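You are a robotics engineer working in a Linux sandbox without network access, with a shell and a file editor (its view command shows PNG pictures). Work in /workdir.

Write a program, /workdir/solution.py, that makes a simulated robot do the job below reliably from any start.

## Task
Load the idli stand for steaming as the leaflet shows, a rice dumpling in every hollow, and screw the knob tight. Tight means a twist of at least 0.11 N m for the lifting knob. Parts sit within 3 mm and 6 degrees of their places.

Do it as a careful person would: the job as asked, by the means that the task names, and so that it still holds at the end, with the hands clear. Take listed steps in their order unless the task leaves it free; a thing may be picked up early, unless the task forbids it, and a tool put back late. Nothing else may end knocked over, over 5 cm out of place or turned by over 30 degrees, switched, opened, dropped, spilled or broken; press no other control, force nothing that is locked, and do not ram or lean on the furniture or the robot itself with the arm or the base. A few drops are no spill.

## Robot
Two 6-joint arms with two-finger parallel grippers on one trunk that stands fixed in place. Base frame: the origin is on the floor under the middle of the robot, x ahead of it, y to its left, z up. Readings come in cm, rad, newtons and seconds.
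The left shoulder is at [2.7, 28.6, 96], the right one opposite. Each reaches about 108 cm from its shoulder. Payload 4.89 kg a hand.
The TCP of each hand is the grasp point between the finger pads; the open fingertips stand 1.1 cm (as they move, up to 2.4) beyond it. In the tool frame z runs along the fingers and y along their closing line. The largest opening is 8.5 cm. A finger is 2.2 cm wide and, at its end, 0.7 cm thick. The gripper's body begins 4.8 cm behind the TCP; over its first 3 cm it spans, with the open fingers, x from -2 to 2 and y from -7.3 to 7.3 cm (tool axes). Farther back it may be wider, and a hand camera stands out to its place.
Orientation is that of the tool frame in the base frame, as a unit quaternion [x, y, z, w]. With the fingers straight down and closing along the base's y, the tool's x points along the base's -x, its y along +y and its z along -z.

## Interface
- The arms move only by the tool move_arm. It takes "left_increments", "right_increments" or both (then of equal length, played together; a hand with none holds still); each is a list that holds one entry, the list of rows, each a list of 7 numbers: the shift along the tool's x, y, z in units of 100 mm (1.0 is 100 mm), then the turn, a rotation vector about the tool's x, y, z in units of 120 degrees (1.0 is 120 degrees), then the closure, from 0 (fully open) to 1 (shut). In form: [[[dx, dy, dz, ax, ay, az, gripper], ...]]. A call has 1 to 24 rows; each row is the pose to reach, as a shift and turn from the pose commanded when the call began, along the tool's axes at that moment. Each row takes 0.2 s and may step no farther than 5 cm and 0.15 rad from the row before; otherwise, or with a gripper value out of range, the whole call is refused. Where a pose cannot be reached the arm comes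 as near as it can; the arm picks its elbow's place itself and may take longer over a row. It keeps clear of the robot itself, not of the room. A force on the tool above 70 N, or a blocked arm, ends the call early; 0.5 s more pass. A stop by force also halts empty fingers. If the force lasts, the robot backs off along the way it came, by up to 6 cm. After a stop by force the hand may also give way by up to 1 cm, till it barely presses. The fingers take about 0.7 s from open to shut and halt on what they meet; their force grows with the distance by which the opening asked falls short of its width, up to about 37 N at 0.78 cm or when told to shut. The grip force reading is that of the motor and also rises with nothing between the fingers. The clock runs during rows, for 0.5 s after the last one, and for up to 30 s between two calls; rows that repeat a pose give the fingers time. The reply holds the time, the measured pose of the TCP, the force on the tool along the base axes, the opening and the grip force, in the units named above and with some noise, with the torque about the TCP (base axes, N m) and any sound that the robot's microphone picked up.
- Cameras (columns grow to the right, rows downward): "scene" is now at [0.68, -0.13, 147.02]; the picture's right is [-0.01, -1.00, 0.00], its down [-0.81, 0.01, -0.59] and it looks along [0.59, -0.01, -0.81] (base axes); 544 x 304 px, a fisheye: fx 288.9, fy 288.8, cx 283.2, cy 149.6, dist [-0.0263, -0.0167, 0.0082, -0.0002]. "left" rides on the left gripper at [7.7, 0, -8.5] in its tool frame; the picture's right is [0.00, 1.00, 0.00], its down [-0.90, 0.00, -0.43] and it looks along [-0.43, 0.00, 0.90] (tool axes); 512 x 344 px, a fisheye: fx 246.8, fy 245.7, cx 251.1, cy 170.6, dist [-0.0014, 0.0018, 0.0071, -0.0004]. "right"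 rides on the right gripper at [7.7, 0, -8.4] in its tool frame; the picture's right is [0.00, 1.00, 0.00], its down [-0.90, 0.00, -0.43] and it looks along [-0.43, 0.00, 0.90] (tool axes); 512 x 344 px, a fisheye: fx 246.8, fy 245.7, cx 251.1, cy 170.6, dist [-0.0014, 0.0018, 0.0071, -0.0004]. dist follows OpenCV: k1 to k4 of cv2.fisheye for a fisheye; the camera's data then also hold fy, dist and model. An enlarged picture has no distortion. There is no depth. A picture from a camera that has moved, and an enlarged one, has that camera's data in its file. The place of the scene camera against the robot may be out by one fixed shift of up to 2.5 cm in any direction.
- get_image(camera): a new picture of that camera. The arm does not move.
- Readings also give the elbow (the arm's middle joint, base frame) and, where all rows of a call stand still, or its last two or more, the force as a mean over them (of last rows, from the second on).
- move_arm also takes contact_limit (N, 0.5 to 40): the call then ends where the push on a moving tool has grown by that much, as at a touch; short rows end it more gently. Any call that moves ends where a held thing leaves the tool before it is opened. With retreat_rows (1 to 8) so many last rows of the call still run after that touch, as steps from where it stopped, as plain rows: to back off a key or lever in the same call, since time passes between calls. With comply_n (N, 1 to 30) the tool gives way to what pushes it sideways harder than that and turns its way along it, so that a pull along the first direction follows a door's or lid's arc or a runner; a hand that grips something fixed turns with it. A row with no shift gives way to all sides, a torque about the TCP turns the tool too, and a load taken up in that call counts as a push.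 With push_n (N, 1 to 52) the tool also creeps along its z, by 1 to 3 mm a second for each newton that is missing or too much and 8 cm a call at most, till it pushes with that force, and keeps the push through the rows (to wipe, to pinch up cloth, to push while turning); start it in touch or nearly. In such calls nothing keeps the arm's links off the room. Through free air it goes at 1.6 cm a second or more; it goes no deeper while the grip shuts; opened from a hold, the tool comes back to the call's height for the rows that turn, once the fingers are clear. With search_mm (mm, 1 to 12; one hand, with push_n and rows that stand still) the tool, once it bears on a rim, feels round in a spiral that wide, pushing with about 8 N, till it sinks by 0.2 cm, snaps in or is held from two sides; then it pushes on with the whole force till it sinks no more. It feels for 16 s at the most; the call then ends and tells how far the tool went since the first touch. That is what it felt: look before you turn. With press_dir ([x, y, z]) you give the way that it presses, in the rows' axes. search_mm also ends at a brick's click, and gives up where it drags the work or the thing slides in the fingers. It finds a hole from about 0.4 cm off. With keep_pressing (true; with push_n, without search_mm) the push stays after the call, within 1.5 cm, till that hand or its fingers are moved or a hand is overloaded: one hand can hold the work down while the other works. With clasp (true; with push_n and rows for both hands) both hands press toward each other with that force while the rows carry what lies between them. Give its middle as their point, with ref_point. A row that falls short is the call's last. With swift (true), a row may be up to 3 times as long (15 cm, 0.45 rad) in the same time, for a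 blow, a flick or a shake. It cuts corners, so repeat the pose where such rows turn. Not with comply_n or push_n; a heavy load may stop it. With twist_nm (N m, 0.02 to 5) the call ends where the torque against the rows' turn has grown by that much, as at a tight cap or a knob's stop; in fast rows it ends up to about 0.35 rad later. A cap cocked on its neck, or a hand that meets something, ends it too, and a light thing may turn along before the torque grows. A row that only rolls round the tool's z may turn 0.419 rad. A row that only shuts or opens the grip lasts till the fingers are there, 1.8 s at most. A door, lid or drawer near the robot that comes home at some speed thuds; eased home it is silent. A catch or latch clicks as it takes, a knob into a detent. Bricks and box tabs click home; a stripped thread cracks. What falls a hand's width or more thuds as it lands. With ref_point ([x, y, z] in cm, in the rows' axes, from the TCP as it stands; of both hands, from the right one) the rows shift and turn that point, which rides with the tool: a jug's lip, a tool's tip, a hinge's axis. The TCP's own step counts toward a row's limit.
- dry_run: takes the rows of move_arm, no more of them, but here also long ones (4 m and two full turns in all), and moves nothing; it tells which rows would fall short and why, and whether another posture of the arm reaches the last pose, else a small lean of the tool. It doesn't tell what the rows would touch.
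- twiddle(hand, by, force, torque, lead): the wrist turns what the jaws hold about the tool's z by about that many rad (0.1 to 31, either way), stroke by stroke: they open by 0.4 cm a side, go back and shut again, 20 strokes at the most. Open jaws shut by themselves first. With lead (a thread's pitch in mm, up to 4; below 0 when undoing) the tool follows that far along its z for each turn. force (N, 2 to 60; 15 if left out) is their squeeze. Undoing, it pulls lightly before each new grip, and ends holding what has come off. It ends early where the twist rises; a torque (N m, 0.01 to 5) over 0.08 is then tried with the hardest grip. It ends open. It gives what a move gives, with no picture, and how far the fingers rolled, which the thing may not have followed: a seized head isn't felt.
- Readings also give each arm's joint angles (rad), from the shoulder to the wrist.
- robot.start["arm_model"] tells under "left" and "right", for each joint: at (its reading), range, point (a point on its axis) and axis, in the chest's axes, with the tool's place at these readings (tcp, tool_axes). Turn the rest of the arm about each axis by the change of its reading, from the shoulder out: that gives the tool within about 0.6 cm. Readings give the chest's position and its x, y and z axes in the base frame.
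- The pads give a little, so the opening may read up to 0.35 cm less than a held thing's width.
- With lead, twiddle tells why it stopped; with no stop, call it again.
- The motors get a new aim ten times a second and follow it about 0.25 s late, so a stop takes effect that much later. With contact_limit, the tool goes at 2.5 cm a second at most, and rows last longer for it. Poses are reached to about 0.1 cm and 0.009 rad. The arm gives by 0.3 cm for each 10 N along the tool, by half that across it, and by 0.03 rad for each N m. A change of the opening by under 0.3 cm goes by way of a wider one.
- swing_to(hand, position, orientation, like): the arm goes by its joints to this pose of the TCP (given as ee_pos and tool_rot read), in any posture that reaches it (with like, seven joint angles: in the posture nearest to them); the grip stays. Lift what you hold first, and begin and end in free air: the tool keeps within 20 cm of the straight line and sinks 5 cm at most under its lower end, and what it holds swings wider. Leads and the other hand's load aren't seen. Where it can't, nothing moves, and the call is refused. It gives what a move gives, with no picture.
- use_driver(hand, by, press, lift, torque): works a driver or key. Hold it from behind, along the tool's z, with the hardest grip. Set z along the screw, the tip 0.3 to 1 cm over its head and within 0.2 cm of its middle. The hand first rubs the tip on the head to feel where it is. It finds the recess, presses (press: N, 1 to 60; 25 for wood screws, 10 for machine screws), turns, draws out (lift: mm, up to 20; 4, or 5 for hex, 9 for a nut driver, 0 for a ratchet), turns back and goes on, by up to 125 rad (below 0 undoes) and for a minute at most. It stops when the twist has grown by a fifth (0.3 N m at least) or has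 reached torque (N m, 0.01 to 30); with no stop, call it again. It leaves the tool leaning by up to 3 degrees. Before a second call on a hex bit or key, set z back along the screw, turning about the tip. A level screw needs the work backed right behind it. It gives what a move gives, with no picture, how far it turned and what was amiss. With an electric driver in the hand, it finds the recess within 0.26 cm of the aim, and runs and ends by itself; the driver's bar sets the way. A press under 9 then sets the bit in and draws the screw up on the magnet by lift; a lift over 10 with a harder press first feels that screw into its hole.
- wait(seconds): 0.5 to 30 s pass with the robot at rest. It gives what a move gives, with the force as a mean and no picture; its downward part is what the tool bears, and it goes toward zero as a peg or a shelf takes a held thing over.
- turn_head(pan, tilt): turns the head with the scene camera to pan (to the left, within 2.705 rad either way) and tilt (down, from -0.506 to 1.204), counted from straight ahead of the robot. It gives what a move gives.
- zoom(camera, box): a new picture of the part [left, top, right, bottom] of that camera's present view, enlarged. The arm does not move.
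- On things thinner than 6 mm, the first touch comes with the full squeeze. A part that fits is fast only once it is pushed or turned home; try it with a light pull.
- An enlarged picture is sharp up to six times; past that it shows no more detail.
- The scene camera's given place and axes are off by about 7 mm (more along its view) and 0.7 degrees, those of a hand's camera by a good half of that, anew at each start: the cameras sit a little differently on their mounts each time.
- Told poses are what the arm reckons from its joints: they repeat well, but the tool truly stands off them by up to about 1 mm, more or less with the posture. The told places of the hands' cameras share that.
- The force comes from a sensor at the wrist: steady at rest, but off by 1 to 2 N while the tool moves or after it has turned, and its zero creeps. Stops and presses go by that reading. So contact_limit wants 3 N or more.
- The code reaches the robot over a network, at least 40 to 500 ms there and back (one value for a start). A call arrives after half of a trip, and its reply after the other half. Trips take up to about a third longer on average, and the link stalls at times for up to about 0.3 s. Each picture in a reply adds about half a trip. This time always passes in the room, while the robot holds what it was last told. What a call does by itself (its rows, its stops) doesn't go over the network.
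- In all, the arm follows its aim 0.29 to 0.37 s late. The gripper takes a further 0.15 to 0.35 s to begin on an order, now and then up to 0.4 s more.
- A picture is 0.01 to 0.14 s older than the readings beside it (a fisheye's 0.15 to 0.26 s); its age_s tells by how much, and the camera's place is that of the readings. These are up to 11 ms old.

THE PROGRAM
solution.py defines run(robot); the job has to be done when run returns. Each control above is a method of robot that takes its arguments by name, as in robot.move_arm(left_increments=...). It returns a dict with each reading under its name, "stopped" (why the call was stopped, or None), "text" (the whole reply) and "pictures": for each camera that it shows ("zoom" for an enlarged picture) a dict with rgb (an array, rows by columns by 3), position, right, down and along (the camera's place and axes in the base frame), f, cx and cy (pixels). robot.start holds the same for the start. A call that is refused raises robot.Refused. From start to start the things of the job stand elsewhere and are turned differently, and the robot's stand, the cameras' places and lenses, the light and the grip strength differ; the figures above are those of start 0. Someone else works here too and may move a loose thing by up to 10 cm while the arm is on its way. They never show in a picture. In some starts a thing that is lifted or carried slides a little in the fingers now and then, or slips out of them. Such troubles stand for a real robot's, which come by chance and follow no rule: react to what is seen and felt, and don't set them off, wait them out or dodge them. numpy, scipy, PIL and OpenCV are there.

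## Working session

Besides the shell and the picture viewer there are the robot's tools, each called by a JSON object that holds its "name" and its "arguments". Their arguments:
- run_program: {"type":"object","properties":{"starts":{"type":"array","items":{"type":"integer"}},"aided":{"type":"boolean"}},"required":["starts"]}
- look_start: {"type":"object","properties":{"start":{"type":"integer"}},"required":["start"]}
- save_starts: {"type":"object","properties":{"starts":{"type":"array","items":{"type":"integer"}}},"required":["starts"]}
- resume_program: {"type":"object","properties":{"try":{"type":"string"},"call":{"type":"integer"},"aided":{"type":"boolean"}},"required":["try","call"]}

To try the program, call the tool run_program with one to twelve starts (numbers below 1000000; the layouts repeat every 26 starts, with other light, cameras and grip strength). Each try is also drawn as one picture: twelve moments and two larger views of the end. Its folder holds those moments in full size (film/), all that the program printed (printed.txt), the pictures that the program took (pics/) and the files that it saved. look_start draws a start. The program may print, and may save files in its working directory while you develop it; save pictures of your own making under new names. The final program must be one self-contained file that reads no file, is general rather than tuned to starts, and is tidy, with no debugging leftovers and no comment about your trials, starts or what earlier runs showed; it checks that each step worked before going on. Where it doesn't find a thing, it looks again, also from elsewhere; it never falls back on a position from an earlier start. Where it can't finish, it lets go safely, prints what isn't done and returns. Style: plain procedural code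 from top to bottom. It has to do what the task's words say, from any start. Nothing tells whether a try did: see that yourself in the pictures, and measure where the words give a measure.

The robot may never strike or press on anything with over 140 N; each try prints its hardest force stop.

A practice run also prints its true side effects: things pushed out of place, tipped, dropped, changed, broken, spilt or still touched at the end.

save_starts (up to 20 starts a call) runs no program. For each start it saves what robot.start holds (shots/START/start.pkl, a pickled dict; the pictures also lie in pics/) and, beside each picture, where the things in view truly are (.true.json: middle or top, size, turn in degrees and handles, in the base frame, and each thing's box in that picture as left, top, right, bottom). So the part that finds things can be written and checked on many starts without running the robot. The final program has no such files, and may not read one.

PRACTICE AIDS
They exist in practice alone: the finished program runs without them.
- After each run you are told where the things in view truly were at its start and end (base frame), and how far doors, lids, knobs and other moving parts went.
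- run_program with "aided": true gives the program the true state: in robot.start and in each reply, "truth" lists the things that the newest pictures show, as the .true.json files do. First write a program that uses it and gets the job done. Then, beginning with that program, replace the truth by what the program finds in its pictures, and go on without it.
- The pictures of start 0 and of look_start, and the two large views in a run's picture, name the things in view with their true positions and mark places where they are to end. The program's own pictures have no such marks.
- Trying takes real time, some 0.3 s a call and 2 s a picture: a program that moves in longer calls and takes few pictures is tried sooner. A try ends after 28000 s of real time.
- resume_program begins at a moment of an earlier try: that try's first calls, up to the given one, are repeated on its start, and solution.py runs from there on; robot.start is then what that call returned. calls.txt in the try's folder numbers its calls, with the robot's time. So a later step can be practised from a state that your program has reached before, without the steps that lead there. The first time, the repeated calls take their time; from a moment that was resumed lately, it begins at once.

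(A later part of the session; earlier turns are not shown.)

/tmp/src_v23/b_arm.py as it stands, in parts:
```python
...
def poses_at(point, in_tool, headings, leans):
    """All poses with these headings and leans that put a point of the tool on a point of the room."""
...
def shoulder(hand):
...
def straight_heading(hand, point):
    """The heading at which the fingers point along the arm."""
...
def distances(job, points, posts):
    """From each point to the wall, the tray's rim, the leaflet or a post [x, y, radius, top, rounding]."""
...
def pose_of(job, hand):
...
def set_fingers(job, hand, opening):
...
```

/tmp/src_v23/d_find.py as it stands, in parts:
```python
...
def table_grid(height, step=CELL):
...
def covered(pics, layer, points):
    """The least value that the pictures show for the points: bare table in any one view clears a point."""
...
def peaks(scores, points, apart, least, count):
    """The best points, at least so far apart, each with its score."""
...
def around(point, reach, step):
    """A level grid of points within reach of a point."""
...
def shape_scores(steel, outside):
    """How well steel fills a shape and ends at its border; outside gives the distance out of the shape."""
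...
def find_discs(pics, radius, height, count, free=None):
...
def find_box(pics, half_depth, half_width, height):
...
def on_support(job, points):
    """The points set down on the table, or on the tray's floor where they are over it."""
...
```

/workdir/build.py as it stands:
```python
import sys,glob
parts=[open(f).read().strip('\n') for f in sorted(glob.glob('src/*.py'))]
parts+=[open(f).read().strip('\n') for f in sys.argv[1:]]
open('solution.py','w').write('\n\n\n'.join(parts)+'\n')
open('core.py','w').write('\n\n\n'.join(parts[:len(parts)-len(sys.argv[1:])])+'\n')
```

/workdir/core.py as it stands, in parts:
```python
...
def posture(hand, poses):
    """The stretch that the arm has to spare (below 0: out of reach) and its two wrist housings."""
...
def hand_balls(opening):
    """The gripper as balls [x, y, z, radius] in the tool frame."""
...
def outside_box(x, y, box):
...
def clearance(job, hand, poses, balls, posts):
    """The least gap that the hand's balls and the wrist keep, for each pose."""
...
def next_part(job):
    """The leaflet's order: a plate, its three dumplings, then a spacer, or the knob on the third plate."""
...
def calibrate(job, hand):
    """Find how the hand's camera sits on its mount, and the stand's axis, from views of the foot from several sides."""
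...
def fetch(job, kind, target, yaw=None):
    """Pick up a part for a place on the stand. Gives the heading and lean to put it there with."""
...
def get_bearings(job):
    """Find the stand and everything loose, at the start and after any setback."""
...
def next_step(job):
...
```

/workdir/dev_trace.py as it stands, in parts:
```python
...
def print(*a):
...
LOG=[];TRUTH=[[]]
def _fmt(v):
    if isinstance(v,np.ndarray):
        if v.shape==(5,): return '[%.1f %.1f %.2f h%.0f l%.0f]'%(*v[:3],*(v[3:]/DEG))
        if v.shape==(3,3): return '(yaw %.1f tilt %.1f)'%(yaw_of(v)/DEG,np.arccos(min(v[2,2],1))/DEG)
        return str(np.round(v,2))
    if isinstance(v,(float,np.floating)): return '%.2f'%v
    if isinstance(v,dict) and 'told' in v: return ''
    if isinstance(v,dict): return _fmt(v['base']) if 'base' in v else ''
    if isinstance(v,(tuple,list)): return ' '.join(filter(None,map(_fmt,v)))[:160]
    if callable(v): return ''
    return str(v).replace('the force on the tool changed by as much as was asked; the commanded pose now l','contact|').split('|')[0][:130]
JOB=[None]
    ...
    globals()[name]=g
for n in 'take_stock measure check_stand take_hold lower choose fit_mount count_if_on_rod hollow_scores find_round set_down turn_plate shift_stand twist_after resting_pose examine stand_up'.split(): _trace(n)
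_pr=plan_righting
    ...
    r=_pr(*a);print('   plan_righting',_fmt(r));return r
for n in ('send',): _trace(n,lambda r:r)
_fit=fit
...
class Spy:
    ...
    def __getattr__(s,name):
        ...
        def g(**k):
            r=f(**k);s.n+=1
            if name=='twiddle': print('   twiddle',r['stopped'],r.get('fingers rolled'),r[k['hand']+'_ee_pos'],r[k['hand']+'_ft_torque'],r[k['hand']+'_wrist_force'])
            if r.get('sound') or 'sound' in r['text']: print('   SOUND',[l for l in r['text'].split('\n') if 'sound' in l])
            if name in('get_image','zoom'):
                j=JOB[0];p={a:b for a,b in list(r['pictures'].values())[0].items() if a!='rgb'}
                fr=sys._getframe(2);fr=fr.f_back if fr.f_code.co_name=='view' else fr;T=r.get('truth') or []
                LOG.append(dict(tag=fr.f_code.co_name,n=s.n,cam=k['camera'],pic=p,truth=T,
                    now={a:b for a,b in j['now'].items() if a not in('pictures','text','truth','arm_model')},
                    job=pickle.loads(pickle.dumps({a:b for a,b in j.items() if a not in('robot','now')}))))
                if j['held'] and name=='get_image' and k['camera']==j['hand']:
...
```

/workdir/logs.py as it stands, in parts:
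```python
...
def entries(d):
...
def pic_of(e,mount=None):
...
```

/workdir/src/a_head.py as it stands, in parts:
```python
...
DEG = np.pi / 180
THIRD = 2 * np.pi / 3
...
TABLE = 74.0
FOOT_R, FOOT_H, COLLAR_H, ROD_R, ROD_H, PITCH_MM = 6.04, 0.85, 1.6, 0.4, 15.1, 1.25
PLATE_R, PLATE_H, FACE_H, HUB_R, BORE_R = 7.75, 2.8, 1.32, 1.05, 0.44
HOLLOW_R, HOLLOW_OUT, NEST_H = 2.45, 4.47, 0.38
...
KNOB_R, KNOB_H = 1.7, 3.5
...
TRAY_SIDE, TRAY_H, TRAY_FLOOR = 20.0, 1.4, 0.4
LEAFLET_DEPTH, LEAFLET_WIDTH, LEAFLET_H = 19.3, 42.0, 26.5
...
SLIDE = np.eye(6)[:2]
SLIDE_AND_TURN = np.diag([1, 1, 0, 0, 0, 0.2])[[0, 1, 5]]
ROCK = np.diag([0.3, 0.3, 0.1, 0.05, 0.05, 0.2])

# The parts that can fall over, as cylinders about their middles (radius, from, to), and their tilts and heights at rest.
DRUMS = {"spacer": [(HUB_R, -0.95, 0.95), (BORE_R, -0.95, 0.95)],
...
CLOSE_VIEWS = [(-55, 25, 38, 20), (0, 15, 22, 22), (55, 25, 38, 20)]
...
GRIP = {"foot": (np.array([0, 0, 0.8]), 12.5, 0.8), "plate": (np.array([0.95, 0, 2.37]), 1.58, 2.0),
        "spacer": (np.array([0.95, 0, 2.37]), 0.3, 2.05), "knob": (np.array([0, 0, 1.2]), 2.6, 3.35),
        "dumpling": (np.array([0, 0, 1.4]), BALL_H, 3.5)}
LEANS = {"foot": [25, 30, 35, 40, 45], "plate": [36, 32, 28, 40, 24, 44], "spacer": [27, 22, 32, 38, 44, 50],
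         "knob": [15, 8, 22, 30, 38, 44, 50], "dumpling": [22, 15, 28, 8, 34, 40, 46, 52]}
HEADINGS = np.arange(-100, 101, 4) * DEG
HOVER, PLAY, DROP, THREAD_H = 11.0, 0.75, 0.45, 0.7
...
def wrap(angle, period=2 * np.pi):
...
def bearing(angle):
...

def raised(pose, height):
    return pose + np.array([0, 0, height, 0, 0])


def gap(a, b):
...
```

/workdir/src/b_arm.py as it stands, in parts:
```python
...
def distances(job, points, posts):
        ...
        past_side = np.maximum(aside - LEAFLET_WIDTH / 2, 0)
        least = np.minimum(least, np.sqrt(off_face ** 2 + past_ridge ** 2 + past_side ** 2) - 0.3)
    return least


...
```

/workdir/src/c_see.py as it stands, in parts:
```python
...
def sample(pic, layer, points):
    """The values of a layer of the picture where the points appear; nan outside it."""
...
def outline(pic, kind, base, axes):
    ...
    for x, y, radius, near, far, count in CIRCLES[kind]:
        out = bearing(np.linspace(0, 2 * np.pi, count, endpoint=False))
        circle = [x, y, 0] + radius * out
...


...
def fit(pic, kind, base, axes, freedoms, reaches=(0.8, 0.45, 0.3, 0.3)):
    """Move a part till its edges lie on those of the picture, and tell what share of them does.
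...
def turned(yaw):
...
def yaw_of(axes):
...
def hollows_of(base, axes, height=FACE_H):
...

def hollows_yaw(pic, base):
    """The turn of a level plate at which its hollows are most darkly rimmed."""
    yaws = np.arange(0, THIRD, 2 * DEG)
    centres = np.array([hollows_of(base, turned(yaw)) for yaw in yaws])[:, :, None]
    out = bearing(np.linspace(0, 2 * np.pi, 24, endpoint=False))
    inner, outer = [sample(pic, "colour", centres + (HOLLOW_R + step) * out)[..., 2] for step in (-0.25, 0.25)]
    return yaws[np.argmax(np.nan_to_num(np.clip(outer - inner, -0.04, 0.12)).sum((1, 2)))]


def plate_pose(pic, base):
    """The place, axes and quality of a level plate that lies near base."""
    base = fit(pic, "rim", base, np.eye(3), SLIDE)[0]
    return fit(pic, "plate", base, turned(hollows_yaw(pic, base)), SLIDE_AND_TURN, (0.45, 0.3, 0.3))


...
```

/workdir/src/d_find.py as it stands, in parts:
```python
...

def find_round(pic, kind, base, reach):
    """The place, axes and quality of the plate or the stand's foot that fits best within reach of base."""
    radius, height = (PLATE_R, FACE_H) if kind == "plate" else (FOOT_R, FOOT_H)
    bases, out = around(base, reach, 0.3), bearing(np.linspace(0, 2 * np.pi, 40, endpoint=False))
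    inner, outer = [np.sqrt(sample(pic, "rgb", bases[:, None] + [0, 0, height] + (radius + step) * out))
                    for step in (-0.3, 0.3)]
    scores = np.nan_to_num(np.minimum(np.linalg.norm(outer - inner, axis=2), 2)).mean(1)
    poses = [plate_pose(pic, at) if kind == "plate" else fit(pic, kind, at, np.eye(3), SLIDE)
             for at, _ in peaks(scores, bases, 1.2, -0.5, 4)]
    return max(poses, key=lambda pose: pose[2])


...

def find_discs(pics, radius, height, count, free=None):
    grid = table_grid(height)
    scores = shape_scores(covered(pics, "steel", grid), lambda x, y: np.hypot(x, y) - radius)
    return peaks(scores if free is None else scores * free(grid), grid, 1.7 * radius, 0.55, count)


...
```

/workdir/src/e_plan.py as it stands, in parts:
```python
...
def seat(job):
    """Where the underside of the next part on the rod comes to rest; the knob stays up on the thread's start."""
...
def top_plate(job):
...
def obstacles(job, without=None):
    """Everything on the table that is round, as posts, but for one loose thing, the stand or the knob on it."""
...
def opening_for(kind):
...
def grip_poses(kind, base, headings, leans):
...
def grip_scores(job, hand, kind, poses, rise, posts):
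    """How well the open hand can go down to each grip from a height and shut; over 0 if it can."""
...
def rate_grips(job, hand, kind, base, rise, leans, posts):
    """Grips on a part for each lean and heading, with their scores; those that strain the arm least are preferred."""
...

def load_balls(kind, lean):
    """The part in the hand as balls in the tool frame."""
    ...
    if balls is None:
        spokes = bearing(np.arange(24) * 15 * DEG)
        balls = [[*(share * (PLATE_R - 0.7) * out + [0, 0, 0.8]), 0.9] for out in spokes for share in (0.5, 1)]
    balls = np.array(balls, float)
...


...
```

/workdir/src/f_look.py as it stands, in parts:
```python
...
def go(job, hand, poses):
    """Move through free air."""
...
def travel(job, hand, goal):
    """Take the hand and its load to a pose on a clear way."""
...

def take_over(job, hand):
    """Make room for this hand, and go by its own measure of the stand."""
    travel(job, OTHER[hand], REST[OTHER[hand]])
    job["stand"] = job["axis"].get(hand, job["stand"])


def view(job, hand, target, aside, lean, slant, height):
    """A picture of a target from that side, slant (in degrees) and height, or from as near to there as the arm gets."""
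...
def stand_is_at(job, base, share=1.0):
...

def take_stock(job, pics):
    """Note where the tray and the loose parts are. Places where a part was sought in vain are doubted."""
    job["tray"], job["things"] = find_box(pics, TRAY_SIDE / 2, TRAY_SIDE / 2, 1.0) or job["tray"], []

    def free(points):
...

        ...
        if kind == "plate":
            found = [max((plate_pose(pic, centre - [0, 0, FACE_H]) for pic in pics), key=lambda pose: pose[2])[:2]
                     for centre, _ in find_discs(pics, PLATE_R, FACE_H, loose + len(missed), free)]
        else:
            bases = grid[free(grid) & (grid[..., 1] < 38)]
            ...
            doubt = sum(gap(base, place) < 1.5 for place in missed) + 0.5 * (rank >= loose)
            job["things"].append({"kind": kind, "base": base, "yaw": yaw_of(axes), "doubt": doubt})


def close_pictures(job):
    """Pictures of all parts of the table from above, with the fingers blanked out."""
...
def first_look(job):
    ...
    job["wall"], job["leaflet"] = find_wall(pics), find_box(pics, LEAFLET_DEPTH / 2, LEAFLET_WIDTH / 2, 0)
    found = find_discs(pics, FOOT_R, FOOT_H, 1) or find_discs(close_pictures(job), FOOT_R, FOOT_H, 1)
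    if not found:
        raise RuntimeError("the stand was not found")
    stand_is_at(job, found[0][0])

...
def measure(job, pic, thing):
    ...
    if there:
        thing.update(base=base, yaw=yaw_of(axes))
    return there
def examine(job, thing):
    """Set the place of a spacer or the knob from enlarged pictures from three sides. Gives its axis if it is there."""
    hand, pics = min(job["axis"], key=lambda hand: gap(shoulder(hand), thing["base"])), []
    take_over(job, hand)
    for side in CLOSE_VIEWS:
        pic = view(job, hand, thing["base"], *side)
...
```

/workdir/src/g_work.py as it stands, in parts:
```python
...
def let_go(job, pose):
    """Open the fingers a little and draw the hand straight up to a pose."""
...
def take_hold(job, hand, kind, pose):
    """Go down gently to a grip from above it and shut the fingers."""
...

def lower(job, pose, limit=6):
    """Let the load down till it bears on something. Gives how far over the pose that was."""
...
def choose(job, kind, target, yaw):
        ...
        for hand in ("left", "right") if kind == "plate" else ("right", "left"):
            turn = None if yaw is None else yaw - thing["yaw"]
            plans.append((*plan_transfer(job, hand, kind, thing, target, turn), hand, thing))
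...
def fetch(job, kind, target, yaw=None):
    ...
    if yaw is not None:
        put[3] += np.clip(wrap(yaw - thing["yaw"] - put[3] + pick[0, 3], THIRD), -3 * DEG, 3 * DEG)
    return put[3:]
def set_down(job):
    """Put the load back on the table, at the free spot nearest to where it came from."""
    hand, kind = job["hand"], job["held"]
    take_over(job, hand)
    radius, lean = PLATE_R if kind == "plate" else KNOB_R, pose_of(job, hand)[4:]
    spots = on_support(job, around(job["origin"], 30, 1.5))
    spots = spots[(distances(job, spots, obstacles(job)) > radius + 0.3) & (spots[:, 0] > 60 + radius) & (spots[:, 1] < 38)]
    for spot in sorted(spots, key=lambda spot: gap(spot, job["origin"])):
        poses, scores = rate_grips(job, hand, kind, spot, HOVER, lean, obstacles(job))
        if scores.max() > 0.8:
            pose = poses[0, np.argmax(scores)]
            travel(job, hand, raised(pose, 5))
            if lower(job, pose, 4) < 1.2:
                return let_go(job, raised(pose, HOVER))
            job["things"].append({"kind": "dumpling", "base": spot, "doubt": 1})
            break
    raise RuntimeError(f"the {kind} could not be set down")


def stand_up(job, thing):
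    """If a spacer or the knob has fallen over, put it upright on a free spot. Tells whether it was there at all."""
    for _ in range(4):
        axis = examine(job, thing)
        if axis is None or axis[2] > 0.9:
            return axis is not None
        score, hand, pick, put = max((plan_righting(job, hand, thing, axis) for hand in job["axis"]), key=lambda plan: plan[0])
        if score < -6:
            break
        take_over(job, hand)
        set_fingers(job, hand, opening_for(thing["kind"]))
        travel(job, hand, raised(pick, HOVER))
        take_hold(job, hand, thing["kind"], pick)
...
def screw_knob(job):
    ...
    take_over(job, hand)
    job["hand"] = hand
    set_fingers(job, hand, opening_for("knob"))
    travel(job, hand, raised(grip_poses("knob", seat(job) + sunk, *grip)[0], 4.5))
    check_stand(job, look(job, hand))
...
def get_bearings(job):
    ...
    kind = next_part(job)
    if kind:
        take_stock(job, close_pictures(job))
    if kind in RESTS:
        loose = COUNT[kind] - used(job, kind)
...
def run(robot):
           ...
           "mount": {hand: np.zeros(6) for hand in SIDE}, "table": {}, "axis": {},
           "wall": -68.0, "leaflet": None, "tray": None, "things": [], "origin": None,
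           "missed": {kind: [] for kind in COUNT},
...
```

```bash
cd /workdir && cp -r src /tmp/src_v24 && python3 - <<'EOF'
import re
def sub(f,a,b):
    s=open('src/'+f).read();assert s.count(a)==1,(f,a,s.count(a));open('src/'+f,'w').write(s.replace(a,b))
sub('b_arm.py','past_ridge ** 2 + past_side ** 2) - 0.3)','past_ridge ** 2 + past_side ** 2) - 1)')
sub('a_head.py','ROCK = np.diag([0.3, 0.3, 0.1, 0.05, 0.05, 0.2])\n','ROCK = np.diag([0.3, 0.3, 0.1, 0.05, 0.05, 0.2])\nTUMBLE = np.diag([0.3, 0.3, 0.3, 0.05, 0.05, 0.2])\n')
sub('c_see.py','''def hollows_yaw(pic, base):
    """The turn of a level plate at which its hollows are most darkly rimmed."""
    yaws = np.arange(0, THIRD, 2 * DEG)
    centres = np.array([hollows_of(base, turned(yaw)) for yaw in yaws])[:, :, None]
    out = bearing(np.linspace(0, 2 * np.pi, 24, endpoint=False))
    inner, outer = [sample(pic, "colour", centres + (HOLLOW_R + step) * out)[..., 2] for step in (-0.25, 0.25)]
    return yaws[np.argmax(np.nan_to_num(np.clip(outer - inner, -0.04, 0.12)).sum((1, 2)))]
''','''def turned_to_hollows(pic, base, axes):
    """A plate's axes, turned about its hub so that its hollows are most darkly rimmed."""
    turns = [axes @ turned(yaw) for yaw in np.arange(0, THIRD, 2 * DEG)]
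    centres, out = np.array([hollows_of(base, turn) for turn in turns])[:, :, None], spokes(24) @ axes.T
    inner, outer = [sample(pic, "colour", centres + (HOLLOW_R + step) * out)[..., 2] for step in (-0.25, 0.25)]
    return turns[np.argmax(np.nan_to_num(np.clip(outer - inner, -0.04, 0.12)).sum((1, 2)))]
''')
sub('c_see.py','turned(hollows_yaw(pic, base)), SLIDE_AND_TURN','turned_to_hollows(pic, base, np.eye(3)), SLIDE_AND_TURN')
sub('c_see.py','out = bearing(np.linspace(0, 2 * np.pi, count, endpoint=False))','out = spokes(count)')
sub('a_head.py','def raised(pose','def spokes(count):\n    return bearing(np.linspace(0, 2 * np.pi, count, endpoint=False))\n\n\ndef raised(pose')
sub('e_plan.py','''        spokes = bearing(np.arange(24) * 15 * DEG)
        balls = [[*(share * (PLATE_R - 0.7) * out + [0, 0, 0.8]), 0.9] for out in spokes for share''','''        balls = [[*(share * (PLATE_R - 0.7) * out + [0, 0, 0.8]), 0.9] for out in spokes(24) for share''')
sub('d_find.py','''def find_round(pic, kind, base, reach):
    """The place, axes and quality of the plate or the stand's foot that fits best within reach of base."""
    radius, height = (PLATE_R, FACE_H) if kind == "plate" else (FOOT_R, FOOT_H)
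    bases, out = around(base, reach, 0.3), bearing(np.linspace(0, 2 * np.pi, 40, endpoint=False))
    inner, outer = [np.sqrt(sample(pic, "rgb", bases[:, None] + [0, 0, height] + (radius + step) * out))
                    for step in (-0.3, 0.3)]
    scores = np.nan_to_num(np.minimum(np.linalg.norm(outer - inner, axis=2), 2)).mean(1)
    poses = [plate_pose(pic, at) if kind == "plate" else fit(pic, kind, at, np.eye(3), SLIDE)
             for at, _ in peaks(scores, bases, 1.2, -0.5, 4)]
    return max(poses, key=lambda pose: pose[2])
''','''def rim_scores(pic, kind, bases, axes):
    """How much of an edge the picture shows round a plate or the stand's foot at each of these places."""
    radius, height = (PLATE_R, FACE_H) if kind == "plate" else (FOOT_R, FOOT_H)
    inner, outer = [np.sqrt(sample(pic, "rgb", bases[:, None] + ((radius + step) * spokes(40) + [0, 0, height]) @ axes.T))
                    for step in (-0.3, 0.3)]
    return np.nan_to_num(np.minimum(np.linalg.norm(outer - inner, axis=2), 2)).mean(1)


def find_round(pic, kind, base, reach):
    """The place, axes and quality of the plate or the stand's foot that fits best within reach of base."""
    bases = around(base, reach, 0.3)
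    poses = [plate_pose(pic, at) if kind == "plate" else fit(pic, kind, at, np.eye(3), SLIDE)
             for at, _ in peaks(rim_scores(pic, kind, bases, np.eye(3)), bases, 1.2, -0.5, 4)]
    return max(poses, key=lambda pose: pose[2])


def find_leaning(pics, base):
    """The place, axes and quality of a plate near base that may lean on something, from pictures from several sides."""
    bases = np.vstack([around(base + [0, 0, height], 3.2, 0.45) for height in np.arange(0, 4.3, 0.7)])
    starts, poses = [], []
    for axes in Rotation.from_rotvec(around(np.zeros(3), 0.65, 0.16)).as_matrix():
        scores = sum(rim_scores(pic, "plate", bases, axes) for pic in pics)
        starts.append((scores.max(), bases[np.argmax(scores)], axes))
    for _, base, axes in sorted(starts, key=lambda start: -start[0])[:6]:
        for pic in pics * 3:
            base, axes, _ = fit(pic, "rim", base, axes, TUMBLE, (0.6,))
        axes, qualities = turned_to_hollows(pics[1], base, axes), []
        for pic in pics * 4:
            base, axes, quality = fit(pic, "plate", base, axes, TUMBLE, (0.3,))
            qualities.append(quality)
        poses.append((base, axes, np.mean(qualities[-len(pics):])))
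    return max(poses, key=lambda pose: pose[2])
''')
sub('d_find.py','''def find_discs(pics, radius, height, count, free=None):
    grid = table_grid(height)
    scores = shape_scores(covered(pics, "steel", grid), lambda x, y: np.hypot(x, y) - radius)
    return peaks(scores if free is None else scores * free(grid), grid, 1.7 * radius, 0.55, count)
''','''def find_discs(pics, radius, height, least, count, free=None):
    grid = table_grid(height)
    scores = shape_scores(covered(pics, "steel", grid), lambda x, y: np.hypot(x, y) - radius)
    found = peaks(scores if free is None else scores * free(grid), grid, 1.7 * radius, least, count)
    return [centre - [0, 0, height] for centre, _ in found]
''')
sub('f_look.py','''    found = find_discs(pics, FOOT_R, FOOT_H, 1) or find_discs(close_pictures(job), FOOT_R, FOOT_H, 1)
    if not found:
        raise RuntimeError("the stand was not found")
    stand_is_at(job, found[0][0])''','''    found = find_discs(pics, FOOT_R, FOOT_H, 0.55, 1) or find_discs(close_pictures(job), FOOT_R, FOOT_H, 0.55, 1)
    if not found:
        raise RuntimeError("the stand was not found")
    stand_is_at(job, found[0])''')
sub('f_look.py','''def take_stock(job, pics):
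    """Note where the tray and the loose parts are. Places where a part was sought in vain are doubted."""
    job["tray"], job["things"] = find_box(pics, TRAY_SIDE / 2, TRAY_SIDE / 2, 1.0) or job["tray"], []
''','''def nearer_hand(job, base):
    """Hand the work over to the calibrated hand that is nearer to a place."""
    hand = min(job["axis"], key=lambda hand: gap(shoulder(hand), base))
    take_over(job, hand)
    return hand


def find_plates(job, pics, free, loose):
    """The places and axes of the loose plates. While some are missing, unclear ones are seen from three sides."""
    found = []
    for place in find_discs(pics, PLATE_R, FACE_H, 0.25, loose and loose + 2, free):
        base, axes, quality = max((plate_pose(pic, place) for pic in pics), key=lambda pose: pose[2])
        doubted = any(gap(place, other) < 2 for other in job["missed"]["plate"])
        if (quality < 0.4 or doubted) and len(found) < loose:
            hand = nearer_hand(job, place)
            base, axes, quality = find_leaning([view(job, hand, place, *side) for side in CLOSE_VIEWS], place)
        if quality > 0.3:
            found.append((base, axes))
    return found


def take_stock(job, pics):
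    """Note where the leaflet, the tray and the loose parts are. Places where a part was sought in vain are doubted."""
    job["leaflet"] = find_box(pics, LEAFLET_DEPTH / 2, LEAFLET_WIDTH / 2, 0) or job["leaflet"]
    job["tray"], job["things"] = find_box(pics, TRAY_SIDE / 2, TRAY_SIDE / 2, 1.0) or job["tray"], []
''')
sub('f_look.py','''            found = [max((plate_pose(pic, centre - [0, 0, FACE_H]) for pic in pics), key=lambda pose: pose[2])[:2]
                     for centre, _ in find_discs(pics, PLATE_R, FACE_H, loose + len(missed), free)]
''','''            found = find_plates(job, pics, free, loose)
''')
sub('f_look.py','''{"kind": kind, "base": base, "yaw": yaw_of(axes), "doubt": doubt}''','''{"kind": kind, "base": base, "axes": axes, "doubt": doubt}''')
sub('f_look.py','thing.update(base=base, yaw=yaw_of(axes))','thing.update(base=base, axes=axes)')
sub('f_look.py','''    hand, pics = min(job["axis"], key=lambda hand: gap(shoulder(hand), thing["base"])), []
    take_over(job, hand)
''','''    hand, pics = nearer_hand(job, thing["base"]), []
''')
sub('g_work.py','else yaw - thing["yaw"]','else yaw - yaw_of(thing["axes"])')
sub('g_work.py','wrap(yaw - thing["yaw"] - put[3]','wrap(yaw - yaw_of(thing["axes"]) - put[3]')
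sub('g_work.py','''    hand, kind = job["hand"], job["held"]
    take_over(job, hand)
    radius, lean = PLATE_R if kind == "plate" else KNOB_R, pose_of(job, hand)[4:]
    spots = on_support(job, around(job["origin"], 30, 1.5))
    spots = spots[(distances(job, spots, obstacles(job)) > radius + 0.3) & (spots[:, 0] > 60 + radius) & (spots[:, 1] < 38)]
    for spot in sorted(spots, key=lambda spot: gap(spot, job["origin"])):
        poses, scores = rate_grips(job, hand, kind, spot, HOVER, lean, obstacles(job))
        if scores.max() > 0.8:
            pose = poses[0, np.argmax(scores)]
            travel(job, hand, raised(pose, 5))
            if lower(job, pose, 4) < 1.2:
                return let_go(job, raised(pose, HOVER))
            job["things"].append({"kind": "dumpling", "base": spot, "doubt": 1})
            break
    raise RuntimeError(f"the {kind} could not be set down")
''','''    hand, kind = job["hand"], job["held"]
    take_over(job, hand)
    radius, lean, allowed = PLATE_R if kind == "plate" else KNOB_R, pose_of(job, hand)[4:], 1.2
    spots = on_support(job, around(job["origin"], 45, 1.5))
    spots = spots[(spots[:, 0] > 60 + radius) & (spots[:, 1] < 42 - radius) & (spots[:, 2] == TABLE)]
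    for spot in sorted(spots, key=lambda spot: gap(spot, job["origin"])):
        if allowed > 4 or distances(job, spot, obstacles(job)) < radius + 0.3:
            continue
        poses, scores = rate_grips(job, hand, kind, spot, HOVER, lean, obstacles(job))
        if scores.max() > 0.8:
            pose = poses[0, np.argmax(scores)]
            travel(job, hand, raised(pose, 6))
            if lower(job, pose, 4) < allowed:
                return let_go(job, raised(pose, HOVER))
            go(job, hand, [raised(pose, HOVER)])
            job["things"].append({"kind": "dumpling", "base": spot})
            allowed += 1
    raise RuntimeError(f"the {kind} could not be set down")


def lay_flat(job, thing):
    """Take a plate off what it leans on, and set it down level."""
    score, hand, pick, lean = max((plan_lifting(job, hand, thing) for hand in job["axis"]), key=lambda plan: plan[0])
    if score <= 0:
        raise RuntimeError("a leaning plate is out of reach")
    pick_up(job, hand, "plate", pick)
    go(job, hand, [raised(pick, 8), np.array([*raised(pick, 8)[:4], lean])])
    set_down(job)
''')
sub('g_work.py','''        take_over(job, hand)
        set_fingers(job, hand, opening_for(thing["kind"]))
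        travel(job, hand, raised(pick, HOVER))
        take_hold(job, hand, thing["kind"], pick)
''','''        pick_up(job, hand, thing["kind"], pick)
''')
sub('g_work.py','''def lower(job, pose, limit=6):''','''def hover(job, hand, kind, pose):
    """Bring a hand to a pose, opened for a part."""
    take_over(job, hand)
    set_fingers(job, hand, opening_for(kind))
    travel(job, hand, pose)


def lower(job, pose, limit=6):''')
sub('g_work.py','''        pick_up(job, hand, thing["kind"], pick)
''','''        hover(job, hand, thing["kind"], raised(pick, HOVER))
        take_hold(job, hand, thing["kind"], pick)
''')
sub('g_work.py','''    pick_up(job, hand, "plate", pick)
''','''    hover(job, hand, "plate", raised(pick, HOVER))
    take_hold(job, hand, "plate", pick)
''')
sub('g_work.py','''        take_over(job, hand)
        set_fingers(job, hand, opening_for(kind))
        travel(job, hand, raised(pick, HOVER))
''','''        hover(job, hand, kind, raised(pick, HOVER))
''')
sub('g_work.py','''    take_over(job, hand)
    pick, put = grip_poses("plate", top_plate(job), [heading, heading + turn], lean)
    set_fingers(job, hand, opening_for("plate"))
    travel(job, hand, raised(pick, rise))
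''','''    take_over(job, hand)
    pick, put = grip_poses("plate", top_plate(job), [heading, heading + turn], lean)
    hover(job, hand, "plate", raised(pick, rise))
''')
sub('g_work.py','''    take_over(job, hand)
    set_fingers(job, hand, opening_for("foot"))
    travel(job, hand, raised(grip_poses("foot", job["stand"] + above, *grip)[0], 7))
''','''    hover(job, hand, "foot", raised(grip_poses("foot", job["stand"] + above, *grip)[0], 7))
''')
sub('g_work.py','''    take_over(job, hand)
    job["hand"] = hand
    set_fingers(job, hand, opening_for("knob"))
    travel(job, hand, raised(grip_poses("knob", seat(job) + sunk, *grip)[0], 4.5))
''','''    job["hand"] = hand
    hover(job, hand, "knob", raised(grip_poses("knob", seat(job) + sunk, *grip)[0], 4.5))
''')
sub('g_work.py','''    if kind:
        take_stock(job, close_pictures(job))
''','''    for _ in range(3 if kind else 0):
        take_stock(job, close_pictures(job))
        leaning = [thing for thing in job["things"] if thing["kind"] == "plate"
                   and (thing["axes"][2, 2] < np.cos(3 * DEG) or thing["base"][2] > TABLE + 0.3)]
        if not leaning:
            break
        lay_flat(job, max(leaning, key=lambda thing: thing["base"][2]))
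''')
sub('g_work.py','"things": [], "origin": None,','"things": [], "origin": np.array([80, 10, TABLE]),')
sub('e_plan.py','''def load_balls(''','''def plan_lifting(job, hand, thing):
    """The score, the hand and the grip for a leaning plate's hub, and the lean that makes the plate level."""
    axis, plans = thing["axes"][:, 2], []
    for heading, lean in itertools.product(straight_heading(hand, thing["base"]) + HEADINGS, LEANS["plate"]):
        pitch, roll = np.arcsin(bearing(heading + np.array([0, np.pi / 2])) @ axis)
        hub = thing["base"] + GRIP["plate"][1] * axis + [0, 0, 0.1 + 2.4 * abs(roll)]
        pick = poses_at(hub, GRIP["plate"][0], heading, lean * DEG - pitch)
        score = grip_scores(job, hand, "plate", pick, HOVER, obstacles(job, thing))[0]
        plans.append((score * np.exp(-3 * abs(roll) - 0.01 * abs(lean - 32)), hand, pick[0], lean * DEG))
    return max(plans, key=lambda plan: plan[0])


def load_balls(''')
s=open('dev_trace.py').read().replace("resting_pose examine stand_up'","resting_pose examine stand_up find_leaning lay_flat'")
s=s.replace("fr=fr.f_back if fr.f_code.co_name=='view' else fr","fr=fr.f_back if fr.f_code.co_name=='view' else fr")
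s=s.replace("for n in ('send',)","_pl=plan_lifting\ndef plan_lifting(*a):\n    r=_pl(*a);print('   plan_lifting',_fmt(r));return r\nfor n in ('send',)")
s=s.replace("    if isinstance(v,np.ndarray):\n","    if isinstance(v,np.ndarray):\n        if v.size>9: return ''\n")
open('dev_trace.py','w').write(s)
EOF
python3 build.py && python3 - <<'EOF'
from logs import *
import time
L={e['n']:e for e in entries('runs/026_start55')}
for ns in ((54,56,62),(87,89,91)):
    es=[L[n] for n in ns if n in L];pics=[pic_of(e) for e in es]
    for t in es[0]['truth']:
        if 'plate' in t['name']:
            t0=time.time();b,a,q=find_leaning(pics,np.array([t['centre'][0]+1,t['centre'][1]-1,74.]))
            print(len(pics),t['centre'],t['tilt'],'->',np.round(b+1.4*a[:,2],2),round(np.arccos(a[2,2])/DEG,1),round(q,2),round(time.time()-t0,1))
EOF
```

```text
3 [85.8, -11.0, 75.9] 6 -> [ 85.68 -11.09  76.29] 5.4 0.42 2.0
3 [79.6, 23.8, 75.4] 0 -> [79.44 23.89 75.72] 1.1 0.2 1.8
3 [89.3, 2.7, 75.4] 0 -> [89.29  2.58 75.79] 0.5 0.34 1.8
3 [86.0, -11.1, 76.3] 10 -> [ 85.88 -11.06  76.68] 9.7 0.38 2.1
3 [79.6, 23.8, 75.4] 0 -> [79.3  23.68 75.85] 1.1 0.33 1.4
3 [79.9, -5.4, 76.4] 14 -> [79.88 -5.23 76.58] 13.9 0.32 1.6
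```

```bash
cd /workdir && cat > dev_lean.py <<'EOF'
def truth_plates(job):
    T={}
    for e in LOG[-9:]:
        for t in e['truth']:
            if 'plate' in t['name'] and gap(t['centre'],job['stand'])>1: T[tuple(t['centre'])]=t
    return list(T.values())
_fl=find_leaning
def find_leaning(pics,base):
    b,a,q=_fl(pics,base);c=b+1.4*a[:,2]
    T=[t for e in LOG[-3:] for t in e['truth'] if 'plate' in t['name']]
    t=min(T,key=lambda t:gap(t['centre'],c),default=None)
    print('LEAN q%.2f est %s tilt %.1f'%(q,np.round(c,1),np.arccos(min(a[2,2],1))/DEG),'true',t and (t['centre'],t['tilt']))
    return b,a,q
def bearings(job):
    for k in range(4):
        try: get_bearings(job);return True
        except RuntimeError as e: print('Looking again, as',e)
def load_stand(job):
    JOB[0]=job
    bearings(job);calibrate(job,'left')
    rng=np.random.default_rng(int(job['stand'][0]*1000))
    for rnd in range(5):
        try:
            if rnd==2:
                while next_part(job)!='plate' or not job['plates']: next_step(job)
            grip=fetch(job,'plate',seat(job));hand=job['hand']
            for k in range(200):
                if rnd in(1,4):
                    o=job['things'][rng.integers(len(job['things']))];c=o['base'];r=rng.uniform(3,7)+(5 if o['kind']=='plate' else 0);z=TABLE+6
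                    if k%3==0 and job['tray'] is not None: c=np.array([*job['tray'][:2],TABLE]);r=rng.uniform(8,14)
                else: c=job['stand'];r=rng.uniform(8.6,11.5);z=TABLE+rng.uniform(9,17)
                b=c+r*bearing(np.array(rng.uniform(0,6.28)));b[2]=z
                p=grip_poses('plate',b,straight_heading(hand,b),grip[1])
                balls=np.vstack([hand_balls(2),load_balls('plate',grip[1])])
                if b[0]>69 and posture(hand,raised(p,6))[0][0]>1 and clearance(job,hand,p,balls,obstacles(job))[0]>0.3 and (job['leaflet'] is None or outside_box(b[0],b[1],job['leaflet'])>9): break
            travel(job,hand,raised(p[0],0))
            set_fingers(job,hand,4);job['held']=None
            print('FORCED',rnd,np.round(b,1),'stand',_fmt(job['stand']))
            bearings(job)
            print('ODD after',[(t['centre'],t['tilt']) for t in truth_plates(job)],'known',sum(t['kind']=='plate' for t in job['things']))
        except RuntimeError as e:
            print('Looking again, as',e);bearings(job)
EOF
python3 build.py dev_trace.py dev_lean.py; python3 - <<'EOF'
import ast,builtins
src=open('/workdir/core.py').read();t=ast.parse(src)
defined={n.name for n in t.body if isinstance(n,ast.FunctionDef)}|{x.id for n in t.body if isinstance(n,ast.Assign) for x in ast.walk(n) if isinstance(x,ast.Name) and isinstance(x.ctx,ast.Store)}|{'np','cv2','Rotation','itertools'}|set(dir(builtins))
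usedn=set()
for f in t.body:
    if isinstance(f,ast.FunctionDef):
        loc={x.id for x in ast.walk(f) if isinstance(x,ast.Name) and isinstance(x.ctx,ast.Store)}|{a.arg for x in ast.walk(f) if isinstance(x,ast.arguments) for a in x.args+([x.kwarg] if x.kwarg else [])}|{x.name for x in ast.walk(f) if isinstance(x,(ast.FunctionDef,ast.ExceptHandler))}
        for x in ast.walk(f):
            if isinstance(x,ast.Name) and isinstance(x.ctx,ast.Load) and x.id not in loc|defined: print('undefined',f.name,x.id)
usedn={x.id for x in ast.walk(t) if isinstance(x,ast.Name) and isinstance(x.ctx,ast.Load)}
print('unused',defined-usedn-set(dir(builtins)))
EOF
```

```text
unused {'run'}
```

{"name": "run_program", "arguments": {"starts": [60,61,62,63], "aided": true}}

```text
start 60: the program ran to its end; ended at 729 s after 355 calls; force stops 0; side effects: none; picture: runs/029_start60/film.png
truly, at the start (base frame, cm): stand foot middle [90.1, -7.5, 81.5], turned -32.0 degrees; idli plate middle [71.2, 6.6, 75.4], turned -86.0 degrees; rice dumpling middle [65.9, -26.9, 75.7], turned -73.0 degrees; rice dumpling middle [92.4, -22.0, 75.7], turned -124.0 degrees; rice dumpling middle [62.6, -50.3, 75.7], turned 70.0 degrees; brass spacer middle [69.6, -17.5, 74.9], turned -129.0 degrees; idli plate middle [70.9, 26.3, 75.4], turned 178.0 degrees; rice dumpling middle [91.6, -35.7, 75.7], turned 83.0 degrees; rice dumpling middle [67.1, -57.9, 75.7], turned -99.0 degrees; rice dumpling middle [77.5, -55.4, 75.7], turned 53.0 degrees; brass spacer middle [75.3, -27.8, 74.9], turned -113.0 degrees; idli plate middle [89.7, 16.9, 75.4], turned -92.0 degrees; rice dumpling middle [92.6, -46.3, 75.7], turned -76.0 degrees; rice dumpling middle [90.7, -28.2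, 75.7], turned 94.0 degrees; rice dumpling middle [100.7, -35.2, 75.7], turned 157.0 degrees; lifting knob middle [107.8, -44.4, 75.7], turned 12.0 degrees
truly, at the end (base frame, cm): stand foot middle [82.5, -21.4, 81.5], turned -32.0 degrees; idli plate middle [82.5, -21.4, 77.1], turned 166.0 degrees; rice dumpling middle [65.9, -26.9, 75.7], turned -73.0 degrees; rice dumpling middle [83.6, -16.9, 77.4], turned -148.0 degrees; rice dumpling middle [62.6, -50.3, 75.7], turned 70.0 degrees; brass spacer middle [69.6, -17.5, 74.9], turned -129.0 degrees; idli plate middle [93.7, -14.4, 77.4], turned 145.0 degrees; rice dumpling middle [78.2, -22.5, 77.7], turned 94.0 degrees; rice dumpling middle [67.1, -57.9, 75.7], turned -99.0 degrees; rice dumpling middle [77.5, -55.4, 75.7], turned 53.0 degrees; brass spacer middle [82.5, -21.4, 79.4], turned -150.0 degrees; idli plate middle [89.2, -10.8, 77.1], turned -108.0 degrees; rice dumpling middle [92.6, -46.3, 75.7], turned -76.0 degrees; rice dumpling middle [85.7, -24.3, 77.8], turned 178.0 degrees; rice dumpling middle [100.7, -35.2, 75.7], turned 157.0 degrees; lifting knob middle [107.8, -44.4, 75.7], turned 12.0 degrees
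Looking again, as no plate was found where a hand can take it

start 61: the program ran to its end; ended at 1076 s after 466 calls; force stops 0; side effects: none; picture: runs/029_start61/film.png
truly, at the start (base frame, cm): stand foot middle [85.0, -13.9, 81.5], turned -170.0 degrees; idli plate middle [74.9, 7.3, 75.4], turned 34.0 degrees; rice dumpling middle [100.1, -34.5, 75.7], turned -179.0 degrees; rice dumpling middle [66.9, -30.5, 75.7], turned 158.0 degrees; rice dumpling middle [67.9, -21.3, 75.7], turned 58.0 degrees; brass spacer middle [95.0, -35.2, 74.9], turned 4.0 degrees; idli plate middle [95.1, 35.1, 75.4], turned -145.0 degrees; rice dumpling middle [69.4, -8.1, 75.7], turned 153.0 degrees; rice dumpling middle [71.2, -55.1, 75.7], turned 39.0 degrees; rice dumpling middle [72.8, -14.6, 75.7], turned 130.0 degrees; brass spacer middle [95.4, -43.3, 74.9], turned -131.0 degrees; idli plate middle [97.3, 8.8, 75.4], turned -90.0 degrees; rice dumpling middle [67.3, -48.4, 75.7], turned -53.0 degrees; rice dumpling middle [80.9, -44.8, 76.1], turned -63.0 degrees; rice dumpling middle [96.9, -48.9, 75.7], turned -19.0 degrees; lifting knob middle [96.5, -6.5, 75.7], turned -83.0 degrees
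truly, at the end (base frame, cm): stand foot middle [85.0, -13.9, 81.5], turned -170.0 degrees; idli plate middle [84.8, 23.3, 75.4], turned -29.0 degrees; rice dumpling middle [100.1, -34.5, 75.7], turned -179.0 degrees; rice dumpling middle [66.9, -30.5, 75.7], turned 158.0 degrees; rice dumpling middle [80.6, -15.1, 77.6], turned 66.0 degrees; brass spacer middle [84.9, -13.9, 79.3], turned 19.0 degrees; idli plate middle [99.5, 33.6, 75.4], turned -109.0 degrees; rice dumpling middle [88.4, -16.9, 77.6], turned -153.0 degrees; rice dumpling middle [71.2, -55.1, 75.7], turned 39.0 degrees; rice dumpling middle [85.6, -9.5, 77.6], turned 86.0 degrees; brass spacer middle [95.4, -43.3, 74.9], turned -131.0 degrees; idli plate middle [84.9, -13.9, 77.0], turned -71.0 degrees; rice dumpling middle [67.3, -48.4, 75.7], turned -53.0 degrees; rice dumpling middle [80.9, -44.8, 76.1], turned -63.0 degrees; rice dumpling middle [96.9, -48.9, 75.7], turned -19.0 degrees; lifting knob middle [104.5, -3.0, 75.7], turned -69.0 degrees
Looking again, as the fingers did not get hold of the plate

start 62: the program ran to its end; ended at 1178 s after 576 calls; force stops 0; side effects: none; picture: runs/029_start62/film.png
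truly, at the start (base frame, cm): stand foot middle [83.9, -9.4, 81.5], turned -86.0 degrees; idli plate middle [76.7, 11.0, 75.4], turned -112.0 degrees; rice dumpling middle [68.8, -20.4, 75.7], turned -106.0 degrees; rice dumpling middle [81.0, -56.6, 75.7], turned 161.0 degrees; rice dumpling middle [107.8, -38.0, 75.7], turned 147.0 degrees; brass spacer middle [81.5, -21.9, 74.9], turned -16.0 degrees; idli plate middle [78.4, 37.9, 75.4], turned 76.0 degrees; rice dumpling middle [97.2, -34.2, 75.7], turned -70.0 degrees; rice dumpling middle [72.8, -3.3, 75.7], turned -126.0 degrees; rice dumpling middle [73.4, -50.3, 75.7], turned 42.0 degrees; brass spacer middle [93.4, -27.7, 74.9], turned 41.0 degrees; idli plate middle [101.7, 26.9, 75.4], turned -36.0 degrees; rice dumpling middle [70.1, -9.8, 75.7], turned 63.0 degrees; rice dumpling middle [84.9, -40.3, 76.1], turned 25.0 degrees; rice dumpling middle [95.3, -12.9, 75.7], turned 63.0 degrees; lifting knob middle [94.2, -40.5, 75.7], turned 33.0 degrees
truly, at the end (base frame, cm): stand foot middle [83.9, -9.4, 81.5], turned -86.0 degrees; idli plate middle [75.6, 33.3, 75.4], turned -168.0 degrees; rice dumpling middle [68.0, -20.0, 75.7], turned -100.0 degrees; rice dumpling middle [81.0, -56.6, 75.7], turned 161.0 degrees; rice dumpling middle [107.8, -38.0, 75.7], turned 147.0 degrees; brass spacer middle [66.2, -11.0, 74.9], turned 171.0 degrees; idli plate middle [86.3, 21.1, 75.4], turned 79.0 degrees; rice dumpling middle [97.2, -34.2, 75.7], turned -70.0 degrees; rice dumpling middle [87.1, -12.8, 77.7], turned -84.0 degrees; rice dumpling middle [73.4, -50.3, 75.7], turned 42.0 degrees; brass spacer middle [93.4, -27.7, 74.9], turned 41.0 degrees; idli plate middle [83.9, -9.3, 77.0],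 turned -80.0 degrees; rice dumpling middle [79.5, -9.9, 77.6], turned 41.0 degrees; rice dumpling middle [84.9, -40.3, 76.1], turned 25.0 degrees; rice dumpling middle [85.0, -5.0, 77.7], turned 13.0 degrees; lifting knob middle [94.2, -40.5, 75.7], turned 33.0 degrees
Looking again, as the spacer slipped out of the fingers
Looking again, as the fingers did not get hold of the spacer
Looking again, as the plate slipped out of the fingers

start 63: the program ran to its end; ended at 994 s after 449 calls; force stops 0; side effects: idli plate was dropped, not set down; idli plate was dropped, not set down; picture: runs/029_start63/film.png
truly, at the start (base frame, cm): stand foot middle [77.6, -19.4, 81.5], turned -96.0 degrees; idli plate middle [70.7, 9.1, 75.4], turned -94.0 degrees; rice dumpling middle [65.9, -19.4, 75.7], turned 67.0 degrees; rice dumpling middle [62.8, -33.7, 75.8], turned 44.0 degrees; rice dumpling middle [72.9, -46.0, 76.1], turned 161.0 degrees; brass spacer middle [82.1, -55.4, 74.9], turned 156.0 degrees; idli plate middle [77.2, 34.0, 75.4], turned 176.0 degrees; rice dumpling middle [102.0, -55.5, 75.7], turned 128.0 degrees; rice dumpling middle [62.5, -53.5, 75.7], turned 110.0 degrees; rice dumpling middle [75.7, -30.3, 75.7], turned -140.0 degrees; brass spacer middle [91.1, -26.3, 74.9], turned 163.0 degrees; idli plate middle [92.1, 14.8, 75.4], turned -87.0 degrees; rice dumpling middle [74.5, -4.0, 75.7], turned 51.0 degrees; rice dumpling middle [87.1, -31.8, 75.7], turned -4.0 degrees; rice dumpling middle [91.9, -47.5, 75.7], turned 1.0 degrees; lifting knob middle [85.6, -3.7, 75.7], turned 65.0 degrees
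truly, at the end (base frame, cm): stand foot middle [77.6, -19.4, 81.5], turned -96.0 degrees; idli plate middle [93.3, 33.9, 75.4], turned 26.0 degrees; rice dumpling middle [80.3, -23.0, 77.6], turned 120.0 degrees; rice dumpling middle [62.8, -33.7, 75.8], turned 44.0 degrees; rice dumpling middle [72.9, -46.0, 76.1], turned 161.0 degrees; brass spacer middle [82.1, -55.4, 74.9], turned 156.0 degrees; idli plate middle [75.6, -34.3, 76.5], turned 120.0 degrees; rice dumpling middle [102.0, -55.5, 75.7], turned 128.0 degrees; rice dumpling middle [62.5, -53.5, 75.7], turned 110.0 degrees; rice dumpling middle [79.1, -15.3, 77.6], turned 84.0 degrees; brass spacer middle [77.6, -19.3, 79.3], turned 167.0 degrees; idli plate middle [77.6, -19.3, 77.0], turned -82.0 degrees; rice dumpling middle [74.5, -4.0, 75.7], turned 51.0 degrees; rice dumpling middle [73.2, -20.0, 77.6], turned 6.0 degrees; rice dumpling middle [91.9, -47.5, 75.7], turned 1.0 degrees; lifting knob middle [85.6, -3.6, 75.7], turned 64.0 degrees
```

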